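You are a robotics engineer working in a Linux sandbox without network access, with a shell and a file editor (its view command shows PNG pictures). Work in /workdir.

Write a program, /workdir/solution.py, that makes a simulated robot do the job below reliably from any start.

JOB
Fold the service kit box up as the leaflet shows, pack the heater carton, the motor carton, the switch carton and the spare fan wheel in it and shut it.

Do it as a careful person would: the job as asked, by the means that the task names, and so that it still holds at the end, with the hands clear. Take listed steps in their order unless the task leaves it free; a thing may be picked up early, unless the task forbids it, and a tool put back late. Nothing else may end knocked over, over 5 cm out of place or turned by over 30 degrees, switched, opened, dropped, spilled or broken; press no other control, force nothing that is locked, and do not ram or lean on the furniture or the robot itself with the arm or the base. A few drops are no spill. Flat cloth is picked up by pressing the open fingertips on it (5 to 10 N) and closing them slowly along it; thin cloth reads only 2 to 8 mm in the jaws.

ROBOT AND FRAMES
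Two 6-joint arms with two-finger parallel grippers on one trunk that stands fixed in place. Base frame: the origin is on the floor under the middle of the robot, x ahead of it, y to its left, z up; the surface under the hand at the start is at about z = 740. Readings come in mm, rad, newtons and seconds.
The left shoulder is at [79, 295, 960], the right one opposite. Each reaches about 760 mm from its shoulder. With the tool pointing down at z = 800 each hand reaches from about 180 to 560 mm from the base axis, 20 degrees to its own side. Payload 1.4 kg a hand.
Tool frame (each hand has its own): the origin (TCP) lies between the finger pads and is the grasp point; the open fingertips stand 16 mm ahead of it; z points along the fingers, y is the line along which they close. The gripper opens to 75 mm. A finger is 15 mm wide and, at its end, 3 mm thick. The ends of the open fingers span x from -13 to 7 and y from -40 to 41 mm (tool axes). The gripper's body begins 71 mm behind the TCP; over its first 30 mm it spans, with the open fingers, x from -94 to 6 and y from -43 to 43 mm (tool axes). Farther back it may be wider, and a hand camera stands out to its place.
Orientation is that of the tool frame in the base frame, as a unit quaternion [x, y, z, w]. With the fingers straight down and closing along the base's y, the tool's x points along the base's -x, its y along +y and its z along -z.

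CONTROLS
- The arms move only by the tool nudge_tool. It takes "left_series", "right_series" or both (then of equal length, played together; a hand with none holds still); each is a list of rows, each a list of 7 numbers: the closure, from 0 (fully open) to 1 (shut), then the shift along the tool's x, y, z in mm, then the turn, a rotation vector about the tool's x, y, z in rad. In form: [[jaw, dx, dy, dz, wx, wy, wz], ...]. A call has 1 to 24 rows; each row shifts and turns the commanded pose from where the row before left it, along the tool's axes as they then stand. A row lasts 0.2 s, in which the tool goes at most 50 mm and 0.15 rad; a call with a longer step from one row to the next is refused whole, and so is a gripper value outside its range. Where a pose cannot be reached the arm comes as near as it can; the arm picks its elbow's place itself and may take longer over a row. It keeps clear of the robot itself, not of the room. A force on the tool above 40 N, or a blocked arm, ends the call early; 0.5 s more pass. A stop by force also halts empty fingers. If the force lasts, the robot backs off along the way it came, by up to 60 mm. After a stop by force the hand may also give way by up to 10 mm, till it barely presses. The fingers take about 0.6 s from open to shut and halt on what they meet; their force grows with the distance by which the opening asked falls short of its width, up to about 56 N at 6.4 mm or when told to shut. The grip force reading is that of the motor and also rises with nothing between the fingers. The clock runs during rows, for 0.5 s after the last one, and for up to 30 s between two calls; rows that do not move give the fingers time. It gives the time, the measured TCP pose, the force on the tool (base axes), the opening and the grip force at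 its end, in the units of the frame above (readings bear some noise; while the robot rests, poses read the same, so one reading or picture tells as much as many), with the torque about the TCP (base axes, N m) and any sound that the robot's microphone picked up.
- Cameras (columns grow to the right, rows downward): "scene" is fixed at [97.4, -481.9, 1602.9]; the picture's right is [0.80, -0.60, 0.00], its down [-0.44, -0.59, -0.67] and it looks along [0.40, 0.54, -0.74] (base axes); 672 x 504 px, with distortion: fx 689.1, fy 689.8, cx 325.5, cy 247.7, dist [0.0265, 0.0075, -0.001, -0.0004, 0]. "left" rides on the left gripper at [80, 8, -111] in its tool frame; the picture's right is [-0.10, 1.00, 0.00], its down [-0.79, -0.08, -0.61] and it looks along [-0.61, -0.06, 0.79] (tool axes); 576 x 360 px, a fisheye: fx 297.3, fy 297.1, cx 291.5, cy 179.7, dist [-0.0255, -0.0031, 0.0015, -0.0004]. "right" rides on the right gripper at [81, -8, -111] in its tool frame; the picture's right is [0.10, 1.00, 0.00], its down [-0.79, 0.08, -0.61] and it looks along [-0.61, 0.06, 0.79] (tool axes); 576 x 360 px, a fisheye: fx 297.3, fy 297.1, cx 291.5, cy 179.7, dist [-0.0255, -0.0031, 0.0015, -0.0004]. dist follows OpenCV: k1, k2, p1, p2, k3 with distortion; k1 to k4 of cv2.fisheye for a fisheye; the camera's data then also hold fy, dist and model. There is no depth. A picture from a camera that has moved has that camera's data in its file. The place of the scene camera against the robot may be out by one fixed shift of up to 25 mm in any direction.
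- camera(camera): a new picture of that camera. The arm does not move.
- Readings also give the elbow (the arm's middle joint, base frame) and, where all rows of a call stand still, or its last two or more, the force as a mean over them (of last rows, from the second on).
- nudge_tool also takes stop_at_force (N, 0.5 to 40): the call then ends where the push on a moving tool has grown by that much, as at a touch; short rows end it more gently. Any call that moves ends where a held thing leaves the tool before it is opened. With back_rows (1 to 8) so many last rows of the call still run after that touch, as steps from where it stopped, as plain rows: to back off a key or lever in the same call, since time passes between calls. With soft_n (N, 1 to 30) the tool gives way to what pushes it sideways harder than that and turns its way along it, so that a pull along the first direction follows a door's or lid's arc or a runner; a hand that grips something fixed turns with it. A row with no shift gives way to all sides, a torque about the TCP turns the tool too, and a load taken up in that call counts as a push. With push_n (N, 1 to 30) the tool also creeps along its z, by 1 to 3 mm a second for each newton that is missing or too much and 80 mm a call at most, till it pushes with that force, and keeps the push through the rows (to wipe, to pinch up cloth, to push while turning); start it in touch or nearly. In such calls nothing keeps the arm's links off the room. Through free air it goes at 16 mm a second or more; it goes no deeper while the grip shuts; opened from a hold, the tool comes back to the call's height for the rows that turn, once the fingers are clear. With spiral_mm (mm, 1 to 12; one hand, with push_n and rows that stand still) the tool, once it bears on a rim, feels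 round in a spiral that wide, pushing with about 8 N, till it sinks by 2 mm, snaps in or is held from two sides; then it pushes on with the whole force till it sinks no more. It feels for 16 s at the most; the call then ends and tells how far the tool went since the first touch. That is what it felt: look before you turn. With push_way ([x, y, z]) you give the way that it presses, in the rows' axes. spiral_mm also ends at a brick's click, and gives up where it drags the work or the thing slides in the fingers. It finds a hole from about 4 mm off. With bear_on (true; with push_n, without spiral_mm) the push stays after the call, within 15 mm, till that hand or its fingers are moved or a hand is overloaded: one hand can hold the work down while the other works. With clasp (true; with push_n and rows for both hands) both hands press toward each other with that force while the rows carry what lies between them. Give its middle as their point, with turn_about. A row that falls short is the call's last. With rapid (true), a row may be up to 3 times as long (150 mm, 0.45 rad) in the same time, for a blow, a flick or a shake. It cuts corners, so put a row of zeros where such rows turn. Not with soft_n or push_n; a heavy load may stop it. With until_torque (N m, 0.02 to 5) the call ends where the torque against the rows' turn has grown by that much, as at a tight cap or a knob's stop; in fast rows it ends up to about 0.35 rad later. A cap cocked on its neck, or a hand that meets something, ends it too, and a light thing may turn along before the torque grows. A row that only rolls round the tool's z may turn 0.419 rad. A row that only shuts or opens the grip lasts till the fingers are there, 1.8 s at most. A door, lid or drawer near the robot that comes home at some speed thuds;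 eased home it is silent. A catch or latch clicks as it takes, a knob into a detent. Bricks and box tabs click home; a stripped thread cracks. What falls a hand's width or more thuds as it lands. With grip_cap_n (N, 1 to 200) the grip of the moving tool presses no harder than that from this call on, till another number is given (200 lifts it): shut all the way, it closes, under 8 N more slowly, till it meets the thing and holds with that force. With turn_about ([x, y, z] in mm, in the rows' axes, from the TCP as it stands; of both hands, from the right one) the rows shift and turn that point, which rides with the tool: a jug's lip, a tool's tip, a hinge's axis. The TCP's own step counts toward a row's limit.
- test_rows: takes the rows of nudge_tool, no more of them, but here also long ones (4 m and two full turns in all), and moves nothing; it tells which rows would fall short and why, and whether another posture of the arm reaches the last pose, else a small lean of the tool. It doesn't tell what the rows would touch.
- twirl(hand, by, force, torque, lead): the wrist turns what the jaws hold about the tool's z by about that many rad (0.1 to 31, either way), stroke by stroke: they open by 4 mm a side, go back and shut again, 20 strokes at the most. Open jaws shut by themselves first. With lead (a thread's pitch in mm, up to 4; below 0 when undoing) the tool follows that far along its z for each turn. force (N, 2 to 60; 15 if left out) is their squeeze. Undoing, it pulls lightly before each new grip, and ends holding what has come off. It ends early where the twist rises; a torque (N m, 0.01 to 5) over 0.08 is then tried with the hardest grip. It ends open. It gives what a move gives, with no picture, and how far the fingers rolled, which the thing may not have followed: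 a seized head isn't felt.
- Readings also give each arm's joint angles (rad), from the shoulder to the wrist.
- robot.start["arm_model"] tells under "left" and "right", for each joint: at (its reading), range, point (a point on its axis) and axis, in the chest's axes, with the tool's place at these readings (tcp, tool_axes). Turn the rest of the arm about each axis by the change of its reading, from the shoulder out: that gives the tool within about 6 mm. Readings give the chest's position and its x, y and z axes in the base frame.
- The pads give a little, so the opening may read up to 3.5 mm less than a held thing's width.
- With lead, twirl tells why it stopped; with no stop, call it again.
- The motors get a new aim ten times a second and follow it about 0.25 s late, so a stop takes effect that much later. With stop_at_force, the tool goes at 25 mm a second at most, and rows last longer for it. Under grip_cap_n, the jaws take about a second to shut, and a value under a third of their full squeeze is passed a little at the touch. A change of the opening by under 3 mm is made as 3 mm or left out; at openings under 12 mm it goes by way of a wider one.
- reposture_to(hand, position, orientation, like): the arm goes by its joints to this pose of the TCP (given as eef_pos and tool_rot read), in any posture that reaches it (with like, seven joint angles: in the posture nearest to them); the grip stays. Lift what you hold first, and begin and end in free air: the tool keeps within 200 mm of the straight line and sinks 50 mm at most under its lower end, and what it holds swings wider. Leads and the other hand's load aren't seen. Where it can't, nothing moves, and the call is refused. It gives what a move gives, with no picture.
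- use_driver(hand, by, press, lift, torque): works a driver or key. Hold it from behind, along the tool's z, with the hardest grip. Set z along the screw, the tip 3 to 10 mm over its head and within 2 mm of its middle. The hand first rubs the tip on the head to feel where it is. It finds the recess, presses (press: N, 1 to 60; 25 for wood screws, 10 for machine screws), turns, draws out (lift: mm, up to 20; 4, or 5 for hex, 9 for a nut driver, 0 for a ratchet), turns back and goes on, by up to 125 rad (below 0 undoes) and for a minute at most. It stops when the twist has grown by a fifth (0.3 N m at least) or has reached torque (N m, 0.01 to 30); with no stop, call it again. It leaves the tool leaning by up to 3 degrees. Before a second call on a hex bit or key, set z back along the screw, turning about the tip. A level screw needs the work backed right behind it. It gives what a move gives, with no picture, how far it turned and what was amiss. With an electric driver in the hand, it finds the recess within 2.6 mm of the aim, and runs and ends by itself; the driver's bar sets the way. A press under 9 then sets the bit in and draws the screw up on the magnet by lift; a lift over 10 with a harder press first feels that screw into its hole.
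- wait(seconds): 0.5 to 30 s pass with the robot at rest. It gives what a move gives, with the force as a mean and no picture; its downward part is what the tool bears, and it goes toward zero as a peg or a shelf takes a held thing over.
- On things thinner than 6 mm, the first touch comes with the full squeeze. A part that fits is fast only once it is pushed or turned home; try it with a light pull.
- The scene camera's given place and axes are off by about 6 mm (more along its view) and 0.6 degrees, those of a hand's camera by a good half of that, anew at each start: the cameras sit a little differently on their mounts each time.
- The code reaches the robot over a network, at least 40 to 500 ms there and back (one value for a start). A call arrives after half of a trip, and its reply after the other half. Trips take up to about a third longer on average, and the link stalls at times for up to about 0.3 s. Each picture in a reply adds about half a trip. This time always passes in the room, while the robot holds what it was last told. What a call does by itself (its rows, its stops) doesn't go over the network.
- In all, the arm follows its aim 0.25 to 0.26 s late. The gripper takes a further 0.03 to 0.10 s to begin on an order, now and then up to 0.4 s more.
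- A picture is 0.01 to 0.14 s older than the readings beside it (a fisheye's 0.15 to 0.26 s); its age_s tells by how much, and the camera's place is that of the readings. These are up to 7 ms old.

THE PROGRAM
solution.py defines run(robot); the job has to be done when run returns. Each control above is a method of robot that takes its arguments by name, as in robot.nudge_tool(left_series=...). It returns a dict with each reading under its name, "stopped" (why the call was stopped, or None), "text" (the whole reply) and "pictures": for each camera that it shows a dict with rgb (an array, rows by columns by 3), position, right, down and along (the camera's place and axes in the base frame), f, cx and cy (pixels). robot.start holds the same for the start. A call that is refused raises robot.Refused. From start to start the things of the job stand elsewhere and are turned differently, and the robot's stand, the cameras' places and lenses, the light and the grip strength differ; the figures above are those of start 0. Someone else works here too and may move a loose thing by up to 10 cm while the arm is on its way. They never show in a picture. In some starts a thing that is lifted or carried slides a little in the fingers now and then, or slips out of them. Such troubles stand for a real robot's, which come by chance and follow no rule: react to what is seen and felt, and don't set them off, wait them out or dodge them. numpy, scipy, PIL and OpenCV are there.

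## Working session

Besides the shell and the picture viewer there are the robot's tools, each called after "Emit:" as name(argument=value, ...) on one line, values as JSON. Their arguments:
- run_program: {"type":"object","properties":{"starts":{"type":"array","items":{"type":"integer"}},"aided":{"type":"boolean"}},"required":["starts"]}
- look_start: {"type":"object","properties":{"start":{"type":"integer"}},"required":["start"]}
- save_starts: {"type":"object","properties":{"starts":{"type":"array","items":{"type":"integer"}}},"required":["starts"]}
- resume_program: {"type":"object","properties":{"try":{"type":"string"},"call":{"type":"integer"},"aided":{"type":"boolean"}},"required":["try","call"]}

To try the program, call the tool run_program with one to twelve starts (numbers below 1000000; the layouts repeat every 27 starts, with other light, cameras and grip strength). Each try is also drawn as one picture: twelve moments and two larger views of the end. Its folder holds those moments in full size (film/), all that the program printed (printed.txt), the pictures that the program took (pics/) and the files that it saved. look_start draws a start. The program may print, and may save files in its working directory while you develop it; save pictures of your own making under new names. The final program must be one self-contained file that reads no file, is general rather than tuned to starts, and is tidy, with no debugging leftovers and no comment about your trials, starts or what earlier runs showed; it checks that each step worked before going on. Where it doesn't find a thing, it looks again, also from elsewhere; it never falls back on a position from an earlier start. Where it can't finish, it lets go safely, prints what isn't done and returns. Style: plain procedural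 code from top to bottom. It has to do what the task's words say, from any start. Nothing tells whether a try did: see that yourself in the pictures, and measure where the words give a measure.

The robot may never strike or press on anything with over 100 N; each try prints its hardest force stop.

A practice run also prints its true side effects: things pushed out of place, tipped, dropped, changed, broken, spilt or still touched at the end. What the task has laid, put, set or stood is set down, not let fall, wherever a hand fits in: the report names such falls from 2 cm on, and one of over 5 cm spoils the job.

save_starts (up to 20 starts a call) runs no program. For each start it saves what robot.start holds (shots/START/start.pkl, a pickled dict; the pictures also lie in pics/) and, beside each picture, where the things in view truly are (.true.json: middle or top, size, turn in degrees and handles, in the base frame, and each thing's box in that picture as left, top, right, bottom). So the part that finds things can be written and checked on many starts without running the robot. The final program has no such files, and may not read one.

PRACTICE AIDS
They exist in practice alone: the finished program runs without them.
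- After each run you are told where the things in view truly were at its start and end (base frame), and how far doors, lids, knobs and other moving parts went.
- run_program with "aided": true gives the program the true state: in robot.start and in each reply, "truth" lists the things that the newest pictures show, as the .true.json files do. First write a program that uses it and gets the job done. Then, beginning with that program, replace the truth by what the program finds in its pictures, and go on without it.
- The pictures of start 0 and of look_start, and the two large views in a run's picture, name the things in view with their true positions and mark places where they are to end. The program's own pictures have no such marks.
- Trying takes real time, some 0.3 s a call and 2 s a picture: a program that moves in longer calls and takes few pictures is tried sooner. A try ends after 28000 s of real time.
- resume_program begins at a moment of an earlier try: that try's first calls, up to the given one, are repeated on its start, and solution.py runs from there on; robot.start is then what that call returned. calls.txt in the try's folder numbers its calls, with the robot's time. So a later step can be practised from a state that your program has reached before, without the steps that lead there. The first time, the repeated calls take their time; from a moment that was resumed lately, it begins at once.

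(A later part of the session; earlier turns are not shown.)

```bash
cd /workdir; cat dev/vis0.py dev/lib.py dev/geo.py; cat dev/mk.sh dev/off.py dev/lg.sh
```

```text
from scipy.ndimage import map_coordinates, gaussian_filter
MOUNT={'left':(np.array([[-0.0974,0.9952,0.0003],[-0.787,-0.0769,-0.6121],[-0.6092,-0.0598,0.7907]]).T,np.array([80.3,7.9,-110.6])),
 'right':(np.array([[0.0975,0.9952,0.0004],[-0.7867,0.0773,-0.6125],[-0.6096,0.0595,0.7905]]).T,np.array([80.5,-7.8,-111.6]))}
def finger_model():
    Z=np.array([15.,14,12,10,8,6,4,2,0,-3,-6,-10,-14,-18,-22,-26,-30,-35,-40,-45])
    T=np.array([2.4,2.6,3.0,3.3,3.7,4.0,4.4,4.7,5.1,5.6,6.2,6.9,8.4,10.1,11.8,13.4,15.1,17.2,19.3,21.3])
    T=(37.5+T)*(1+2.8/(148+(Z-16)*.79))-37.5
    ZF=np.array([10.,6,2,-2,-6,-10,-15,-20,-25,-30,-35,-40]); XF=np.array([-13.6,-16.9,-20.2,-22.7,-25.2,-27.7,-30.7,-34.0,-37.0,-40.1,-44.6,-48.1])+2.5
    P=[];Tn=[];N=[]
    for sg in (1,-1):
        for i,z in enumerate(Z): P.append([5,sg*(37.5+T[i]),z]); Tn.append([0,sg*np.gradient(T,Z)[i],1]); N.append([0,sg,0])
        for i,z in enumerate(ZF): P.append([XF[i],sg*37.5,z]); Tn.append([np.gradient(XF,ZF)[i],0,1]); N.append([-1,0,0])
        for k in (1.4,1.7,2.): P.append([5,sg*(37.5+k),16]); Tn.append([0,1,0]); N.append([0,0,1])
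    return np.array(P),np.array(Tn),np.array(N)
def calibrate(h,c):
    R0,p0=MOUNT[h]; R0=Ro.from_matrix(R0).as_matrix()
    P,Tn,N=finger_model(); im=c['rgb'].astype(np.float32); g=gaussian_filter(np.log(im.max(2)+10),0.6); lin=gaussian_filter(im.max(2),.5)
    f=lambda x,X:lens(c,(X-p0-x[3:])@(Ro.from_rotvec(x[:3]).as_matrix()@R0))
    def normals(x):
        u=f(x,P); t=f(x,P+Tn*.1)-u; n=np.c_[t[:,1],-t[:,0]]; n/=np.linalg.norm(n,axis=1)[:,None]; n*=np.sign(((f(x,P+N*.1)-u)*n).sum(1))[:,None]; return u,n
    best=-1e9; n=normals(np.zeros(6))[1]
    for a in np.arange(-12,12.1,1.5):
      for b in np.arange(-12,12.1,1.5):
        for d in (-6,0,6):
            y=np.r_[0,0,0,R0@[a,b,d]]; u=lens(c,(P-p0-y[3:])@R0); S=lambda q:map_coordinates(g,q.T[::-1],order=1)
            sc=np.clip(S(u+2.5*n)-S(u-2*n),-.5,.5).sum()
            if sc>best: best,x=sc,y
    for rg in (6,3,2):
        u,n=normals(x); s=np.arange(-rg,rg+.01,.1); smp=lambda d:map_coordinates(lin,[(u[:,1,None]+n[:,1,None]*(s+d)),(u[:,0,None]+n[:,0,None]*(s+d))],order=1)
        sc=smp(.75)-smp(-.75); k=sc.argmax(1); good=(sc.max(1)>12)&(k>0)&(k<len(s)-1); tg=u+n*s[k][:,None]
        for it in range(4):
            r=((f(x,P)-tg)*n).sum(1); J=np.array([(((f(x+e,P)-tg)*n).sum(1)-r)/e.sum() for e in np.diag([1e-4]*3+[1e-2]*3)]).T
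            w=good/(1+(r/(rg/4))**2)/.4**2; L=np.diag([1/.005**2]*3+[1/3.**2]*3)
            x=x-np.linalg.solve(J.T@(J*w[:,None])+L,J.T@(w*r)+L@x)
    return Ro.from_rotvec(x[:3]).as_matrix()@R0,p0+x[3:],(good&(abs(r)<1)).mean()
def outline(step=4,skip=()):
    P=[];N=[]
    polys=[np.array(v[3],np.float32) for v in PANELS.values()]
    for name,poly in list(zip(PANELS,polys))+[('slot',np.array(s,np.float32)) for s in SLOTS]:
        if name in skip: continue
        for a,b in zip(poly,np.roll(poly,-1,0)):
            L=np.linalg.norm(b-a)
            if L<8: continue
            n=np.array([b[1]-a[1],a[0]-b[0]])/L
            for t in (np.arange(int(L/step))+0.5)/int(L/step):
                p=a+(b-a)*t
                if name!='slot' and any(cv2.pointPolygonTest(q,tuple(map(float,p+n*d)),False)>=0 for q in polys for d in (1,4)): continue
                P.append([*p,3]);N.append([*n,0])
    return np.array(P,float),np.array(N,float)
def flatfit(c,Rc,pc,PN,ranges=(25,12,6,3,3)):
    P0,N=PN
    im=c['rgb'].astype(np.float32); g=gaussian_filter(im[...,0],0.6); ok=gaussian_filter(im[...,0]-im[...,2]*1.15,1)
    for rg in ranges:
        P=P0.copy(); P[((pc-P)*N).sum(1)>0,2]=1.5
        f=lambda R,p,X:lens(c,(X-p)@R)
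        u=f(Rc,pc,P); t=f(Rc,pc,P+np.cross(N,[0,0,1]))-u; n=np.c_[t[:,1],-t[:,0]]; n/=np.linalg.norm(n,axis=1)[:,None]; n*=np.sign(((f(Rc,pc,P+N)-u)*n).sum(1))[:,None]
        s=np.arange(-rg,rg+.01,.25); smp=lambda I,d:map_coordinates(I,[(u[:,1,None]+n[:,1,None]*(s+d)),(u[:,0,None]+n[:,0,None]*(s+d))],order=1,cval=0)
        sc=(smp(g,-.75)-smp(g,.75))*(smp(ok,-2.5)>20)*(smp(g,2.5)>0)
        k=sc.argmax(1); d=s[k]; good=(sc.max(1)>20)&(k>0)&(k<len(s)-1)&(smp(im[...,1]-im[...,0],4)[np.arange(len(k)),k]>10)
        tg=u+n*d[:,None]
        for it in range(5):
            r=((f(Rc,pc,P)-tg)*n).sum(1); J=[]
            for j in range(6):
                e=np.zeros(6); e[j]=1e-3 if j<3 else 1e-1
                J.append((((f(Ro.from_rotvec(e[:3]).as_matrix()@Rc,pc+e[3:],P)-tg)*n).sum(1)-r)/e[j])
            J=np.array(J).T; w=good/(1+(r/(rg/4))**2)
            x=-np.linalg.solve(J.T@(J*w[:,None])+np.diag([100]*3+[.01]*3),J.T@(w*r)); Rc=Ro.from_rotvec(x[:3]).as_matrix()@Rc; pc=pc+x[3:]
    return Rc,pc,good,r
KP=np.array([80,80,80,10,10,10.])
import json, os
from scipy.optimize import least_squares
class S: pass
HANDS=('left','right'); UP=np.array([0,0,1.]); EX=np.array([1.,0,0]); EY=np.array([0,1.,0]); TABLE=740.
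def log(*a): print(*a,file=S.log); S.log.flush()
def keep(r):
    if r.get('truth') is not None: S.truth={t['name'].replace('service kit box ',''):t for t in r['truth']}
def read(h): return np.array(S.r[h+'_eef_pos'],float),Ro.from_quat(S.r[h+'_tool_rot']).as_matrix()
def true_of(h,q,cal):
    p,R=fk(h,q+cal[:6])[:2]; return p+cal[6:],R
def now(h): return true_of(h,ik(h,*read(h))[0],S.cal[h])
def joints(h,p,R): return ik(h,p-S.cal[h][6:],R)[0]-S.cal[h][:6]
def opening(h): return S.r[h+'_opening']
def short(n): return ''.join(w[0] for w in n.split())+(n[-2] if n.endswith('wall') else '')
def status(tag):
    b=S.truth.get('service kit box',{})
    ang=' '.join(f"{short(n)}={t['now']:.0f}" for n,t in S.truth.items() if 'now' in t and abs(t['now'])>0.6 and abs(t['now']-S.shown.get(n,0))>.6)
    S.shown.update({n:t['now'] for n,t in S.truth.items() if 'now' in t and abs(t['now']-S.shown.get(n,0))>.6})
    o,B=S.box
    hs=' '.join(f"{h[0]}:{np.round(B.T@(now(h)[0]+16*now(h)[1][:,2]-o)).astype(int).tolist()} e{np.round(B.T@(now(h)[0]-S.want[h][0])).astype(int).tolist()} F{np.round(B.T@S.r[h+'_force']).astype(int).tolist()} o{opening(h):.0f} g{S.r[h+'_finger_force']:.0f}" for h in S.show).replace(', ',',')
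    bx=f"{' '.join(str(int(x)) for x in b.get('centre',[]))} y{b.get('yaw',0):.0f} t{b.get('tilt')}"
    ex=[l for l in S.r['text'].split('\n') if not l.startswith(('time_s','left_','right_','chest','left joints allow','right joints allow','stopped in row','stops so far'))]
    log(f"#{S.n} {tag} {hs} | {bx if bx!=S.bx else ''} {ang}"+(f" STOP {S.r['stopped'][:160]}" if S.r['stopped'] else '')+''.join('\n      >> '+l for l in ex)); S.bx=bx
def call(name,**kw):
    r=getattr(S.robot,name)(**kw); S.n+=1; keep(r)
    if name not in('camera','test_rows'): S.r=r
    return r
def way(p,R,w=None,F=None,at=None): return (np.array(p,float),R,w,F,at)
def inbox(p,R,w=None,F=None,at=None):
    o,B=S.box; return way(o+B@p,B@R,w,None if F is None else B@F,None if at is None else o+B@at)
def command(h,t):
    p,R,w,F,at=t; q=joints(h,p,R)
    if F is not None:
        at=p+16*R[:,2] if at is None else at
        q=q+jac(h,q+S.cal[h][:6],at-S.cal[h][6:]).T@np.r_[F[:3],F[3:] if len(F)>3 else (0,0,0)]/KP
    return fk(h,q)[:2]
def move(tag='',step=25,turn=0.12,**kw):
    ways={h:kw.pop(h) for h in HANDS if h in kw}
    ways={h:([w] if isinstance(w,tuple) else w) for h,w in ways.items()}
    m=max(len(w) for w in ways.values()); rows={h:[] for h in ways}; poses={h:[] for h in ways}
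    cur={h:(*S.cmd[h],S.jaw[h]) for h in ways}
    for i in range(m):
        seg={}; n=1
        for h,w in ways.items():
            t=w[min(i,len(w)-1)]; p,R,j=cur[h]; S.want[h]=t
            t=(*command(h,t),j if t[2] is None else float(np.clip(1-t[2]/75,0,1)))
            v=Ro.from_matrix(R.T@t[1]).as_rotvec(); seg[h]=(t,v)
            n=max(n,int(np.ceil(np.linalg.norm(t[0]-p)/step-1e-6)),int(np.ceil(np.linalg.norm(v)/turn-1e-6)))
        for h,(t,v) in seg.items():
            p,R,j=cur[h]; Rk=R
            for k in range(1,n+1):
                rows[h].append([float(x) for x in (np.clip(j+(t[2]-j)*k/n,0,1),*(Rk.T@(t[0]-p)/n),*(v/n))]); Rk=R@Ro.from_rotvec(v*k/n).as_matrix()
                poses[h].append((p+(t[0]-p)*k/n,Rk))
            cur[h]=t
    for h in ways:
        mg=min(margin(h,*q) for q in poses[h])
        if mg<0.02: log('   MARGIN',tag,h,round(mg,2),np.round(ik(h,*min(poses[h],key=lambda q:margin(h,*q)))[0],2))
    N=len(next(iter(rows.values())))
    for a in range(0,N,24):
        r=call('nudge_tool',**{h+'_series':rows[h][a:a+24] for h in ways},**kw)
        for h in ways:
            e=min(a+24,N)-1; S.cmd[h]=poses[h][e]; S.jaw[h]=rows[h][e][0]
        if r['stopped'] or 'out of reach' in r['text']:
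            status(tag); dump(); raise RuntimeError('stopped')
    status(tag)
def swing(tag,step=40,**ways):
    out={}
    for h,t in ways.items():
        q0=joints(h,*S.want[h][:2]); q1=joints(h,*t[:2]); out[h]=[way(*true_of(h,q0+(q1-q0)*k/6,S.cal[h]),t[2]) for k in range(1,7)]
    move(tag,step=step,turn=.145,**out)
def wait(s=0.5,tag='wait'): call('wait',seconds=s); status(tag)
def pic(c): return call('camera',camera=c)['pictures'][c]
KEEP=('cal','mount','cmd','jaw','want','box','ang','n','shown','F','K','items')
def dump(name=None):
    pickle.dump({k:getattr(S,k,None) for k in KEEP},open(f'state_{name or S.n}.pkl','wb')); log('   DUMP',name,S.n)
def begin(robot,state=None):
    S.robot=robot; S.r=robot.start; S.log=open('log.txt','w'); S.n=0; S.truth={}; S.show=HANDS; S.shown={}; S.bx=''; keep(S.r)
    if state:
        for k,v in pickle.loads(state).items(): setattr(S,k,v)
        return
    S.cal={h:np.zeros(9) for h in HANDS}; S.cmd={h:read(h) for h in HANDS}; S.jaw={h:0. for h in HANDS}; S.want={h:way(*read(h)) for h in HANDS}; S.mount={}; S.ang={}
    for h in HANDS:
        R,p,q=calibrate(h,robot.start['pictures'][h]); S.mount[h]=(R,p); log(h,np.round(p-MOUNT[h][1],1),round(q,2))
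    b=S.truth['service kit box']; S.box=(np.array([*b['centre'][:2],TABLE]),rot(UP,b['yaw']))
def look(h,skip=(),ranges=(25,12,6,3,3)):
    c=pic(h); o,B=S.box; Rm,pm=S.mount[h]; p,R=now(h)
    Rc,pc,good,r=flatfit(c,B.T@R@Rm,B.T@(p+R@pm-o),outline(skip=skip),ranges)
    Rb=Rc@Rm.T; pb=pc-Rb@pm; B=R@Rb.T; S.box=(p-B@pb,B); w=opening(h)/2
    log('   look',h[0],good.sum(),round(np.median(abs(r[good])),2),'tips',*[np.round(pb+Rb@[0,s*w,16],1).tolist() for s in (1,-1)],'box',np.round(S.box[0],1),np.round(np.degrees(B[:2,2]),1),round(np.degrees(np.arctan2(B[1,0],B[0,0])),1))
    return pb,Rb
def home(h,w=75): return way([300,330*SIDE[h],930],frame(-UP,-EX),w)
def pointing(h,p,lean,side=0,roll=0):
    rad=unit([p[0]-60,p[1]-300*SIDE[h],0]); return frame(-UP+rad*np.tan(np.radians(lean))+np.cross(UP,rad)*np.tan(np.radians(side)),rot(UP,roll)@-rad)
def calibrate_arms():
    seen=[]; o0,B0=S.box
    swing('home',left=home('left'),right=home('right'))
    for h in HANDS:
        S.show=(h,); mid=o0+B0@[0,55,0]
        for lean,side,roll,z in ((10,0,0,150),(30,25,-60,100),(5,-25,60,100),(35,-10,20,70)):
            p=mid+[0,50*SIDE[h],z]; R=pointing(h,p,lean,side*SIDE[h],roll*SIDE[h])
            while margin(h,p,R)<.15: p=p-unit([p[0]-60,p[1]-300*SIDE[h],0])*10
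            swing('cal',**{h:way(p,R)}); seen.append((h,ik(h,*read(h))[0],*look(h)))
        swing('home',**{h:home(h)})
    def res(x):
        o=o0+[x[0],x[1],0]; B=Ro.from_rotvec(UP*x[2]).as_matrix()@B0; r=[x[3:]/np.tile([.02,.02,.02,.05,.05,.05,12,12,5],2)]
        for h,q,pb,Rb in seen:
            p,R=true_of(h,q,x[3:].reshape(2,9)[HANDS.index(h)]); r+=[(o+B@pb-p)/1.,Ro.from_matrix(B@Rb@R.T).as_rotvec()/.005]
        for h,cal in zip(HANDS,x[3:].reshape(2,9)):
            p,R=home(h)[:2]; r.append((true_of(h,ik(h,p,R)[0],cal)[0]-p)/5)
        return np.concatenate(r)
    s=least_squares(res,np.zeros(21),x_scale='jac'); x=s.x
    S.cal=dict(zip(HANDS,x[3:].reshape(2,9))); S.box=(o0+[x[0],x[1],0],Ro.from_rotvec(UP*x[2]).as_matrix()@B0)
    for h in HANDS: S.want[h]=way(*true_of(h,ik(h,*S.cmd[h])[0],S.cal[h])); log(h,np.round(np.degrees(S.cal[h][:6]),1),np.round(S.cal[h][6:],1))
    log('cal rms',round(np.sqrt(np.mean(s.fun[18:]**2)),2),np.round(x[:3],2))
def tip(p,R,w=None,F=None): return way(np.asarray(p,float)-16*R[:,2],R,w,F)
def tip_now(h): p,R=now(h); return p+16*R[:,2]
def drag(o1,yaw1):
    o,B=S.box; yaw0=np.degrees(np.arctan2(B[1,0],B[0,0])); d=(yaw1-yaw0+180)%360-180
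    spots={S.F:np.array([0,-45,3.]),S.K:np.array([0,165,3.])}; S.show=HANDS
    def spot(h,t,z=0):
        p=o+(o1-o)*t+rot(UP,yaw0+d*t+1e-9)@spots[h]; p[2]=TABLE+3+z; return p
    at=lambda h,p,P=0,shift=0:tip(p+shift,pointing(h,p,25),0,-UP*P)
    swing('over',**{h:at(h,spot(h,0,70)) for h in HANDS}); move('down',**{h:at(h,spot(h,0,14)) for h in HANDS})
    move('press',step=4,**{h:[at(h,spot(h,0,0)),at(h,spot(h,0,0),5)] for h in HANDS})
    for h in HANDS: spots[h]=rot(UP,-yaw0+1e-9)@(tip_now(h)-o)
    n=int(max(np.linalg.norm(o1-o),abs(d)*2)/20)+1
    move('drag',step=8,**{h:[at(h,spot(h,k/n),5) for k in range(1,n+1)] for h in HANDS}); shift={h:np.zeros(3) for h in HANDS}
    for i in range(4):
        e={h:(spot(h,1)-tip_now(h))*[1,1,0] for h in HANDS}
        if max(map(np.linalg.norm,e.values()))<4: break
        for h in HANDS: shift[h]+=e[h]
        move('more',step=6,**{h:at(h,spot(h,1),5,shift[h]) for h in HANDS})
    move('lift',step=8,**{h:[at(h,tip_now(h),5),at(h,tip_now(h)),at(h,tip_now(h)+UP*15)] for h in HANDS})
    move('up',**{h:at(h,tip_now(h)+UP*70) for h in HANDS})
    S.box=(o1,rot(UP,yaw1))
def hinge(name):
    _,pt,ax,poly=PANELS[name]; ax=np.array([*ax,0.]); out=np.cross(UP,ax)
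    return np.array([*pt,1.5]),ax,out,max(np.array([[*q,0] for q in poly])@out)-np.array([*pt,0])@out-3*(name=="inner")
from scipy.spatial import cKDTree
def poses(ang):
    T={'floor':(np.eye(3),np.zeros(3))}
    for n,(par,pt,ax,_) in PANELS.items():
        if par:
            R=rot([*ax,0],ang.get(n,0)); c=np.array([*pt,1.5]); T[n]=(T[par][0]@R,T[par][1]+T[par][0]@(c-R@c))
    return T
def hand_shape():
    P=[]
    for s in (1,-1):
        for z,t,x0 in [(16,3,-7),(8,4.5,-13),(0,6,-18),(-10,7.5,-25),(-20,12,-31),(-30,16,-38),(-40,20,-46),(-50,24,-56),(-64,24,-70)]:
            for x in np.linspace(x0,5,max(2,int((5-x0)/14)+1)): P+=[(x,0,z,s),(x,s*t*(1 if x>-10 else .7),z,s)]
    P+=[(x,y,z,0) for x in np.linspace(-94,6,6) for y in np.linspace(-52,52,6) for z in (-71,-101)]
    P+=[(-44+36*np.cos(a),36*np.sin(a),z,0) for z in (-120,-145,-170,-195) for a in np.arange(0,6.28,.63)]
    P+=[(x,0,-125,0) for x in (10,30,50)]+[(88+20*i,26*j,-121+20*k,0) for i in(-1,0,1) for j in(-1,0,1) for k in(-1,0,1)]
    return np.array(P,float)
HAND=hand_shape()
def hand_points(t):
    p,R,w=t[:3]; return p+(HAND[:,:3]+np.outer(HAND[:,3],[0,w/2,0]))@R.T
def arm_points(h,t):
    J=ik(h,*t[:2])[2]; ring=np.r_[np.eye(3),-np.eye(3)]*38
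    return np.vstack([hand_points(t)]+[a+(b-a)*k+ring for a,b,n in ((J[1],J[2],8),(J[2],J[3],3)) for k in np.linspace(0,1,n)])
def polydist(q,poly):
    a=np.array(poly,float); b=np.roll(a,-1,0); d=b-a
    t=np.clip(((q[:,None]-a)*d).sum(2)/(d*d).sum(1),0,1); e=np.linalg.norm(q[:,None]-a-t[...,None]*d,axis=2).min(1)
    cr=((a[:,1]>q[:,None,1])!=(b[:,1]>q[:,None,1]))&(q[:,None,0]<a[:,0]+(q[:,None,1]-a[:,1])*d[:,0]/np.where(d[:,1]==0,1,d[:,1]))
    return np.where(cr.sum(1)%2==1,0,e)
def card_gap(P,ang,skip=()):
    o,B=S.box; P=(P-o)@B; gap=99
    for n,(Rn,tn) in poses(ang).items():
        q=(P-tn)@Rn; q=q[abs(q[:,2])<30]
        if n not in skip and len(q): gap=min(gap,np.hypot(polydist(q[:,:2],PANELS[n][3]),q[:,2]-1.5).min()-1.5)
    return gap
def reach(h,t):
    m=9
    for p,R in [t[:2]]+([command(h,t)] if t[3] is not None else []):
        q,res,J=ik(h,p,R); m=min(m,np.min(q-LO),np.min(HI-q),res/100,(min(J[2][0],J[3][0])-165)/200)
    m=min(m,(120-np.linalg.norm(p-t[0]))/100,(.36-Ro.from_matrix(R@t[1].T).magnitude())*3)
    return min(m,(hand_points(t)[HAND[:,2]<-45,2].min()-TABLE)/100)
def ranked(options,least=0.):
    """options: (hand, ways, penalty, data); best first, as (score, hand, ways, data)"""
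    out=[(min(.3,min(reach(h,t) for t in ways)),pen,h,ways,d) for h,ways,pen,d in options]
    return sorted([(m-pen,h,ways,d) for m,pen,h,ways,d in out if m>least],key=lambda o:-o[0])
def swept(h,ways):
    return np.vstack([arm_points(h,t) for t in ways]+[arm_points(h,(*command(h,t),t[2])) for t in ways if t[3] is not None])
def pair(work,holds):
    """the best working option with the best holding option that keeps clear of it"""
    best=(-9,None,None); pts={}
    for w in work[:40]:
        if w[0]<=best[0]: break
        tree=cKDTree(swept(w[1],w[2]))
        for i,k in enumerate(holds):
            if min(w[0],k[0])+.2*(w[0]+k[0])-.12<=best[0]: break
            if k[1]==w[1]: continue
            if i not in pts: pts[i]=swept(k[1],k[2])
            gap=tree.query(pts[i],distance_upper_bound=70)[0].min(); s=min(w[0],k[0],(gap-28)/100)+.2*(w[0]+k[0])-.12
            if s>best[0]: best=(s,w,k,gap)
    log('   pair',round(best[0],2),round(best[1][0],2),best[1][1],np.round((S.box[1].T@best[1][2][0][1])[:,[0,2]].T,1).tolist(),round(best[2][0],2),best[2][3],np.round(best[3]))
    return best[1:3]
#!/bin/bash
# mk.sh exp.py [RUN state]  : builds solution.py; with RUN and state name embeds that state for resume_program
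cd /workdir; cat dev/kin.py dev/cam.py dev/box.py dev/vis0.py dev/lib.py dev/geo.py dev/ops.py > solution.py
if [ -n "$2" ]; then python3 - $2 $3 >> solution.py <<'P'
import sys,glob,pickle
d=glob.glob(f'runs/{int(sys.argv[1]):03d}_*')[0]; b=open(f'{d}/state_{sys.argv[2]}.pkl','rb').read(); print('STATE=',repr(b)); print(d[5:],'call',pickle.loads(b)['n'],file=sys.stderr)
P
else echo "STATE=None" >> solution.py; fi
cat $1 >> solution.py; python3 -c "import ast;ast.parse(open('solution.py').read())"
import pickle,glob,sys
for f in ('kin','cam','box','vis0','lib','geo','ops'): exec(open(f'/workdir/dev/{f}.py').read())
S.cal={h:np.zeros(9) for h in HANDS}; S.ang={}
def setbox(x,y,yaw): S.box=(np.array([x,y,TABLE]),rot(UP,yaw))
def things(k):
    t=json.load(open(f'/workdir/shots/{k}/pics/000_scene.true.json')); return {x['name']:x for x in t.get('things',t)}
#!/bin/bash
cat /workdir/runs/$(ls /workdir/runs | tail -1)/log.txt | grep -v -e ' near ' -e ' home ' | awk '{ if ($2 ~ /^[lr]:/) {sub(/.*\|/,"        |"); if (length($0)>12) print} else print }'
```

```bash
cd /workdir; cat dev/ops.py; cat dev/e1.py; cat dev/e2.py
```

```text
import itertools
TRUE={'sideR':'right side','sideL':'left side','flap':'lid flap','wingR':'right lid wing','wingL':'left lid wing','fearR':'right front ear','fearL':'left front ear','bearR':'right back ear','bearL':'left back ear','front':'front wall','top':'wall top','inner':'inner wall','back':'back wall','lid':'lid'}
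def tang(n): return S.truth[TRUE[n]]['now']
def btip(p,R,w=None,F=None): return inbox(np.asarray(p,float)-16*R[:,2],R,w,F)
def scoop_pose(name,at,R0,a,tilt,w,P=0,dz=0,wc=None,share=0):
    c,ax,out,L=hinge(name); A=np.array([*at,3.+dz+6*abs(R0[2,0])])-out*a; T=rot(ax,tilt); R=T@R0
    return inbox(A+T@out*w/2-16*R[:,2],R,w if wc is None else wc,P*unit(-UP+.45*R[:,2]*(tilt>10)),A+T@out*w*share)
def push_pose(name,at,R0,phi,lam,s,Fr=0,Ft=0,off=(0,0),w=30):
    """the outer finger's tip `s` past the panel's edge"""
    c,ax,out,L=hinge(name); T=rot(ax,phi); Q=rot(ax,-lam); R=Q@R0
    p=np.array([*at,1.5])+T@(out*L-UP*1.5)-s*rot(ax,max(phi,90-lam))@out+out*off[0]+UP*off[1]
    return inbox(p-Q@out*w/2-16*R[:,2],R,w,-T@out*Fr+T@UP*Ft,p)
def upright(name,lean,flip):
    c,ax,out,L=hinge(name); return rot(out,lean)@frame(-UP,flip*ax)
def truebox():
    b=S.truth['service kit box']; S.box=(np.array([b['centre'][0]+2,b['centre'][1]+.8,TABLE]),rot(UP,b['yaw']))
    S.ang.update({n:tang(n) for n in TRUE if TRUE[n] in S.truth})
def go_home(h):
    if np.linalg.norm(S.want[h][0]-home(h)[0])>15: swing('home',**{h:home(h)})
def other(h): return HANDS[h=='left']
def press_pose(h,at,shape,P=0,dz=0,F=0):
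    o,B=S.box; p=o+B@at; R=pointing(h,p,*shape); return tip(p+UP*(dz+4*np.hypot(*R[:2,2])),R,0,P*unit(-UP+.2*R[:,2])+F if P else None)
def holds(h,spots,P=20,skip=('floor',)):
    """spots: (place, penalty)"""
    opts=ranked([(h,[press_pose(h,np.array(at),(l,s,r),P),press_pose(h,np.array(at),(l,s,r),dz=70)],pen+(l+abs(s))/900,(np.array(at),(l,s,r),P)) for at,pen in spots for l in (10,25,40) for s in (-40,-20,0,20,40) for r in (0,-55,55,-105,105)])
    return [o for o in opts if card_gap(hand_points(o[2][0]),S.ang,skip)>8]
def hold(h,at,shape,P=20):
    swing('over',**{h:press_pose(h,at,shape,dz=75)}); move('near',**{h:press_pose(h,at,shape,dz=12)})
    move('hold',step=5,**{h:[press_pose(h,at,shape),press_pose(h,at,shape,P)]})
def retract(h,dz=70,w=None):
    p,R=S.want[h][:2]; move('up',step=15,**{h:[way(p,R,w),way(p+UP*dz,R)]})
def scoops(name,spots,hands=HANDS):
    L=hinge(name)[3]; opts=[]
    for h,at,l,f,top in itertools.product(hands,spots,range(-30,31,6),(1,-1),(48,42,36)):
        ways=[scoop_pose(name,at,upright(name,l,f),*x) for x in ((10,-3,L+17,0,60),(0,-3,L,20),(0,top,L,16))]
        opts.append((h,ways,abs(l)/400+(48-top)/120,(at,l,f,top)))
    return [o for o in ranked(opts)[:60] if min(card_gap(hand_points(t)[HAND[:,2]<-25],S.ang,(name,)) for t in o[2])>6]
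def tilt_now(h,name):
    c,ax,out,L=hinge(name); y=S.box[1].T@now(h)[1][:,1]; y*=np.sign(y@out); return np.degrees(np.arctan2(y[2],y@out))
def ratchet(h,name,at,lean,flip,top,goal=55):
    c,ax,out,L=hinge(name); R0=upright(name,lean,flip); P=lambda *x,**k:scoop_pose(name,at,R0,*x,**k); S.show=(h,)
    swing('over',**{h:P(10,0,L+17,0,70)})
    for k in range(8):
        f=S.ang.get(name,0); w=L*np.cos(np.radians(f+3))+3*np.sin(np.radians(f)); t=top
        if f>goal: break
        log('  stroke',round(f),round(t))
        move('down',step=5,**{h:[P(8,-3,w+17,0,8),P(8,-3,w+17),P(8,-3,w+17,20,share=.35)]})
        if f<10:
            wc=L-6; move('close',step=2,grip_cap_n=200,**{h:[P(8-k*2,-3,L+8-k*2,20,wc=L+9-k*3,share=.35) for k in range(5)]})
        else:
            wc=0; move('close',step=4,grip_cap_n=15,**{h:[P(2,-3,w+2,19,wc=0,share=.2)]*6}); w=opening(h)
        move('tilt',step=4,turn=.045,**{h:[P(0,6,w,20,wc=wc),P(0,t*.55,w,19,wc=wc),P(0,t,w,16,wc=wc)]}); pic(h); status(''); w=opening(h)
        e=min(L+17,w+45)
        move('ease',step=8,turn=.07,**{h:[P(0,t-20,w,8,wc=wc),P(0,t-20,w,2,wc=w+4),P(5,t-22,e,0,6),P(8,0,e,0,14)]}); pic(h); truebox(); status('')
    retract(h,65)
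def fork_pose(name,at,R0,phi,r,t,w,F=0,psi=0,wc=None,centred=False,dz=0):
    """the outer finger's tip on the panel's outer face at radius r"""
    c,ax,out,L=hinge(name); Q=rot(ax,phi); T=rot(ax,t); R=T@R0
    b=np.array([*at,1.5])+Q@(out*r-UP*1.5*(not centred))+T@UP*6*abs(R0[2,0])+UP*dz
    return inbox(b-T@out*w/2*(not centred)-16*R[:,2],R,w if wc is None else wc,rot(ax,-psi)@-UP*F,b)
def landing(name,far):
    L=hinge(name)[3]; r=L-14; f=np.radians(far); d=np.array([L+12+r*np.cos(f)+1.5*np.sin(f),r*np.sin(f)-1.5*np.cos(f)-1.5])
    return r,np.degrees(np.arctan2(d[1],d[0])),np.hypot(*d)
def forks(name,spots,far,hands=HANDS):
    opts=[]; r,t,w=landing(name,far)
    for h,at,l,f in itertools.product(hands,spots,range(-30,31,6),(1,-1)):
        P=lambda *x,**k:fork_pose(name,at,upright(name,l,f),*x,**k)
        opts.append((h,[P(75,r,-8,40,centred=True,dz=40),P(75,r,-8,40,3,centred=True),P(130,r,40,3,13,18),P(far,r,t,w,20,5)],abs(l)/300,(at,l,f)))
    return [o for o in ranked(opts)[:60] if min(card_gap(hand_points(t)[HAND[:,2]<-25],S.ang,(name,)) for t in o[2])>6]
def overfold(h,name,at,lean,flip,far):
    R0=upright(name,lean,flip); P=lambda *x,**k:fork_pose(name,at,R0,*x,**k); S.show=(h,); L=hinge(name)[3]
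    f=S.ang[name]; r,t,w=landing(name,far); t0=max(f-90,-8)
    swing('over',**{h:P(f,r+4,t0,40,centred=True,dz=45)})
    move('down',step=12,**{h:P(f,r+4,t0,40,centred=True,dz=-7)})
    move('pinch',step=4,grip_cap_n=200,**{h:[P(f,r,t0,20,centred=True),P(f,r,t0,8,centred=True),P(90+t0,r,t0,0,centred=True),P(90+t0,r,t0,0,4,centred=True)]})
    move('tilt',step=5,turn=.06,**{h:[P(90+x,r,x,3,p,psi,wc=0) for x,p,psi in ((10,6,0),(22,9,5),(33,12,12),(40,13,18))]}); pic(h); status('')
    move('lay',step=4,turn=.05,**{h:[P(130+(far-130)*k,r,40+(t-40)*k,3+(w-3)*k,13+7*k,18-13*k) for k in (.25,.5,.75,1,1)]}); pic(h); status('')
    Q=lambda *x:scoop_pose(name,at,R0,L+12,*x)
    move('ease',step=6,turn=.07,**{h:[Q(t,w+8,20),Q(t,w+20,18),Q(12,62,14),Q(5,75,10),Q(5,75,0),Q(0,75,0,L+25)]}); pic(h); truebox(); status('')
def finger_points():
    Z=np.arange(16,-50,-2.); zs=[-50,-40,-30,-20,-10,0,8,16]
    T=np.interp(Z,zs,[24,20,16,11.5,7.5,5.6,4.2,2.8]); X=np.interp(Z,zs,[-54,-45,-38,-31,-25,-19,-13,-5])
    return np.array([(x,s*t*k,z-16) for z,t,x0 in zip(Z,T,X) for x,k in ((5,1),(x0/2,1),(x0,.7)) for s in (1,-1)])
FINGER=finger_points()
def torque(name,deg):
    poly=np.array(PANELS[name][3]); ax=np.array(PANELS[name][2]); length=np.ptp(poly@ax)
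    return .0023*length*np.radians(min(deg,.35*deg+10.4))
def push_way(name,ang,q,R,Fn=0,gap=0,Fx=0,shape=FINGER):
    """shut fingertips against the outer face of a panel at the blank's point q"""
    Rn,tn=poses(ang)[name]; P=np.array([*q,0.])+shape@R.T@Rn
    on=polydist(P[:,:2],PANELS[name][3])<.5; P=P[on]; i=P[:,2].argmax(); off=P[i,2]
    at=tn+Rn@(P[i]-UP*off); c=tn+Rn@np.array([*q,-off-gap])
    return inbox(c-16*R[:,2],R,0,Rn[:,2]*Fn+Fx,at)
def lifted(t,dz): return way(t[0]+UP*dz,t[1],t[2])
def ear_ways(name,R,far):
    s=1 if name[-1]=='R' else -1; side='side'+name[-1]; q=(s*106.5,(65.5+42)*(1 if name[0]=='b' else -1)); f=S.ang.get(name,0); sg=S.ang[side]
    A=lambda th:{**S.ang,name:th,side:sg+np.interp(th,[0,30,90,150],[0,6,0,-6])}
    first=push_way(name,{**S.ang},q,R,gap=10)
    arc=[push_way(name,A(th),q,R,torque(name,th)/.042) for th in np.linspace(f,far,int((far-f)/15)+2)]
    back=[push_way(name,A(th),q,R,0,g) for th,g in ((far-25,0),(far-50,2),(80,8))]
    return [lifted(first,75),first],arc,back+[lifted(back[-1],70)]
SHAPES=[(l,s,r) for l in (0,12,24) for s in (-15,0,15) for r in (0,-50,50,-100,100)]
def shaped(h,q,shape): o,B=S.box; return B.T@pointing(h,o+B@q,*shape)
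def ear_options(name,h,far):
    c=np.array([86.5*(1 if name[-1]=='R' else -1),65.5*(1 if name[0]=='b' else -1),0]); opts=[]
    for shape in SHAPES:
        R=shaped(h,c,shape); a,b,d=ear_ways(name,R,far)
        opts.append((h,[a[0],b[0],b[len(b)//2],b[-1]],(shape[0]+abs(shape[1]))/200+.15*(1-R[:,0]@[-np.sign(c[0])*.2,-np.sign(c[1]),0]),R))
    return ranked(opts)
def settle(h,t,tol=2.5,n=3):
    shift=np.zeros(3)
    for i in range(n):
        e=t[0]-now(h)[0]
        if np.linalg.norm(e)<tol: break
        shift+=e; move('settle',step=5,**{h:way(t[0]+shift,*t[1:])})
def trace(tag,h,ways,per=1,gain=.8,pics=(),**kw):
    shift=np.zeros(3)
    for i in range(0,len(ways),per):
        part=ways[i:i+per]; move(tag,**{h:[way(t[0]+shift,*t[1:]) for t in part]},**kw)
        e=part[-1][0]-now(h)[0]; shift=shift+gain*e; shift*=min(1,30/np.linalg.norm(shift))
        log('        | err',np.round(-S.box[1].T@e).astype(int).tolist(),'shift',np.round(S.box[1].T@shift).astype(int).tolist())
        if pics: pic(h); status('')
    return shift
def fold_ear(h,name,R,far):
    a,b,d=ear_ways(name,R,far); S.show=HANDS
    swing('over',**{h:a[0]}); move('down',step=15,**{h:a[1]}); S.show=(h,)
    k=len(b)*6//10; move('arc',step=8,**{h:b[:k]}); pic(h); status('')
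    move("arc",step=8,**{h:b[k:]}); pic(h); status('')
    move('back',step=15,**{h:d}); pic(h); truebox(); status('')

def fold_ways(name,at,R,far):
    c,ax,out,L=hinge(name); r=L-18; q=(np.array([*at,0])+out*r)[:2]; f=S.ang[name]; A=lambda th:{**S.ang,name:th}
    first=push_way(name,A(f),q,R,gap=12)
    arc=[push_way(name,A(th),q,R,torque(name,th)/np.interp(th,[90,115],[L,r])*850*min(1,(th-f)/(th-.65*(th-16)))) for th in np.linspace(f,far,int((far-f)/12)+2)]
    rest=.65*(far-16); back=[push_way(name,A(far+(rest-far)*k),q,R,torque(name,far)/r*1000*max(0,.8-k),g) for k,g in ((.33,0),(.66,2),(1,10))]
    return [lifted(first,70),first],arc,back+[lifted(back[-1],60)]
def fold_options(name,spots,far,hands=HANDS):
    opts=[]; out=hinge(name)[2]
    for h,at,shape in itertools.product(hands,spots,SHAPES):
        R=shaped(h,np.array([*at,0]),shape); a,b,d=fold_ways(name,at,R,far)
        opts.append((h,[a[0],b[0],b[len(b)//2],b[-1]],(shape[0]+abs(shape[1]))/200+.1*(1+R[:,0]@out),(at,R)))
    return ranked(opts)
def fold(h,name,at,R,far):
    a,b,d=fold_ways(name,at,R,far); S.show=HANDS
    swing('over',**{h:a[0]}); move('down',step=15,**{h:a[1]}); S.show=(h,)
    trace('arc',h,b+b[-1:],per=2 if len(b)%2 else 2,step=8,pics=True)
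    move('back',step=12,**{h:d}); pic(h); truebox(); status('')
def roll_ways(R0,x):
    ax=-EX; out=-EY; ways=[]; f=S.ang['inner']+S.ang['top']
    for t1,t2,t3,rho,tilt,w in ((0,0,f,34,45,0),(15,7,f+16,29,45,0),(35,10,50,24,45,0),(55,11,52,22,45,0),(73,11,54,22,45,14),(84,12,60,24,38,46),(86,12,74,31,26,-5),(87,12,86,37,14,-3)):
        ang={**S.ang,'front':t1,'top':t2,'inner':t3}; T=rot(ax,-tilt); R=T@R0
        shape=FINGER*[1,1,1] if w>=0 else np.c_[FINGER[:,0],np.where(FINGER[:,1]*(R0[:,1]@out)>0,0,FINGER[:,1]),FINGER[:,2]]
        t=push_way('inner',ang,(x,-125-rho),R,min(torque('front',t1)/(rho+7+49*np.cos(np.radians(t2+t3)))*1000 if t2+t3<80 else 99,torque('inner',t3)*.45/rho*1000),shape=shape); o,B=S.box
        a=B.T@(t[0]-o)+16*R[:,2]; F=B.T@t[3]
        if w<0: w=(a[1]+70.5-w)/np.cos(np.radians(tilt)); F[1]=max(F[1],0)+2
        ways.append(inbox(a+T@out*w/2-16*R[:,2],R,w,F,a))
    first=way(ways[0][0]+S.box[1]@[0,-18,0],*ways[0][1:3])
    return [lifted(first,60),first],ways
def roll_options(hands=HANDS,xs=(0,)):
    opts=[]
    for h,l,f,x in itertools.product(hands,range(-24,25,8),(1,-1),xs):
        R0=upright('inner',l,f); a,b=roll_ways(R0,x); opts.append((h,[a[1],b[3],b[6],b[-1]],abs(l)/200+abs(x)/1000,(R0,x)))
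    return ranked(opts)
def roll(h,R0,x):
    a,b=roll_ways(R0,x); S.show=HANDS
    swing('over',**{h:a[0]}); move('down',step=8,**{h:a[1]}); S.show=(h,)
    trace('roll',h,b,step=6,turn=.08,grip_cap_n=200,pics=True,gain=.7)
def straddle(R0,x,t2,beta,rho,F,gap=1,tilt=0,wc=None):
    b=np.radians(beta); T=rot(-EX,-tilt); R=T@R0
    a=np.array([x,-69+7*np.sin(np.radians(t2))+rho*np.cos(b)+1.5*np.sin(b),50.5+7*np.cos(np.radians(t2))-rho*np.sin(b)+1.5*np.cos(b)])
    w=(a[1]+70.5+gap)/np.cos(np.radians(tilt))
    return inbox(a-T@EY*w/2-16*R[:,2],R,w if wc is None else wc,-UP*F,a)
def nudge_side(h,name):
    s=1 if name[-1]=='R' else -1; opts=[]; q=(s*(86.5+32),-35)
    for shape in SHAPES:
        R=shaped(h,np.array([*q,0]),shape); P=lambda th,*x:push_way(name,{**S.ang,name:th},q,R,*x)
        first=P(S.ang[name],0,12); opts.append((h,[lifted(first,70),first,P(92,3),P(78,0,12),lifted(P(78,0,12),70)],(shape[0]+abs(shape[1]))/200,0))
    return ranked(opts)
def nudge(h,w):
    swing('over',**{h:w[0]}); move('nudge',step=10,**{h:w[1:3]+w[2:3]}); pic(h); status(''); move('back',step=15,**{h:w[3:]}); pic(h); truebox(); status('')
def run(robot):
    begin(robot,STATE); h='left'; S.show=(h,)
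    w,hk=pair(roll_options((h,)),[(.2,'right',[S.want['right']],0)]); R0,x=w[3]; roll(h,R0,x); dump('flat_top')
    def go(tag,*a,**k): t=straddle(R0,x,*a,**k); move(tag,step=4,turn=.06,**{h:[t,t,t]}); pic(h); status('')
    go('press',8,15,38,12,3,10); go('press',8,22,38,20,3,5); go('press',10,32,38,22,3); go('press',14,45,38,20,2); go('press',18,55,38,16,1); dump('pressed')
    for i in range(3):
        go('squeeze',25,68,38,15,wc=0); w=opening(h); go('ease',25,68,38,15,wc=w+8)
    retract(h,70,45); pic(h); status('')
def run(robot):
    begin(robot); rng=np.random.default_rng(0); out=[]
    cur={h:read(h) for h in HANDS}; n=0
    while n<150:
        mid=np.array([rng.uniform(330,480),rng.uniform(-60,100),rng.uniform(790,830)]); d=rot(UP,rng.uniform(-70,70))@EY
        P={};ok=True
        for h in HANDS:
            R=pointing(h,mid,rng.uniform(0,40),rng.uniform(-30,30),rng.uniform(-115,115)); P[h]=R
        seq={'right':[(mid-d*30,P['right'])]*21,'left':[(mid+d*(230-12*k),P['left']) for k in range(21)]}
        if min(margin(h,*t) for h in HANDS for t in seq[h][::5])<.08: continue
        rows={}
        for h in HANDS:
            p,R=cur[h]; rows[h]=[]
            for p1,R1 in [(seq[h][0][0]+[0,100*SIDE[h],60],seq[h][0][1])]+seq[h]:
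                rows[h].append([1.,*map(float,R.T@(p1-p)),*map(float,Ro.from_matrix(R.T@R1).as_rotvec())]); p,R=p1,R1
        try: r=robot.test_rows(left_series=rows['left'],right_series=rows['right'])
        except robot.Refused as e: log('ref',e); n+=1; continue
        out.append((seq,r['text'])); n+=1
        if n<4: log(r.keys(),r['text'][:900])
    pickle.dump(out,open('probe.pkl','wb'))
```

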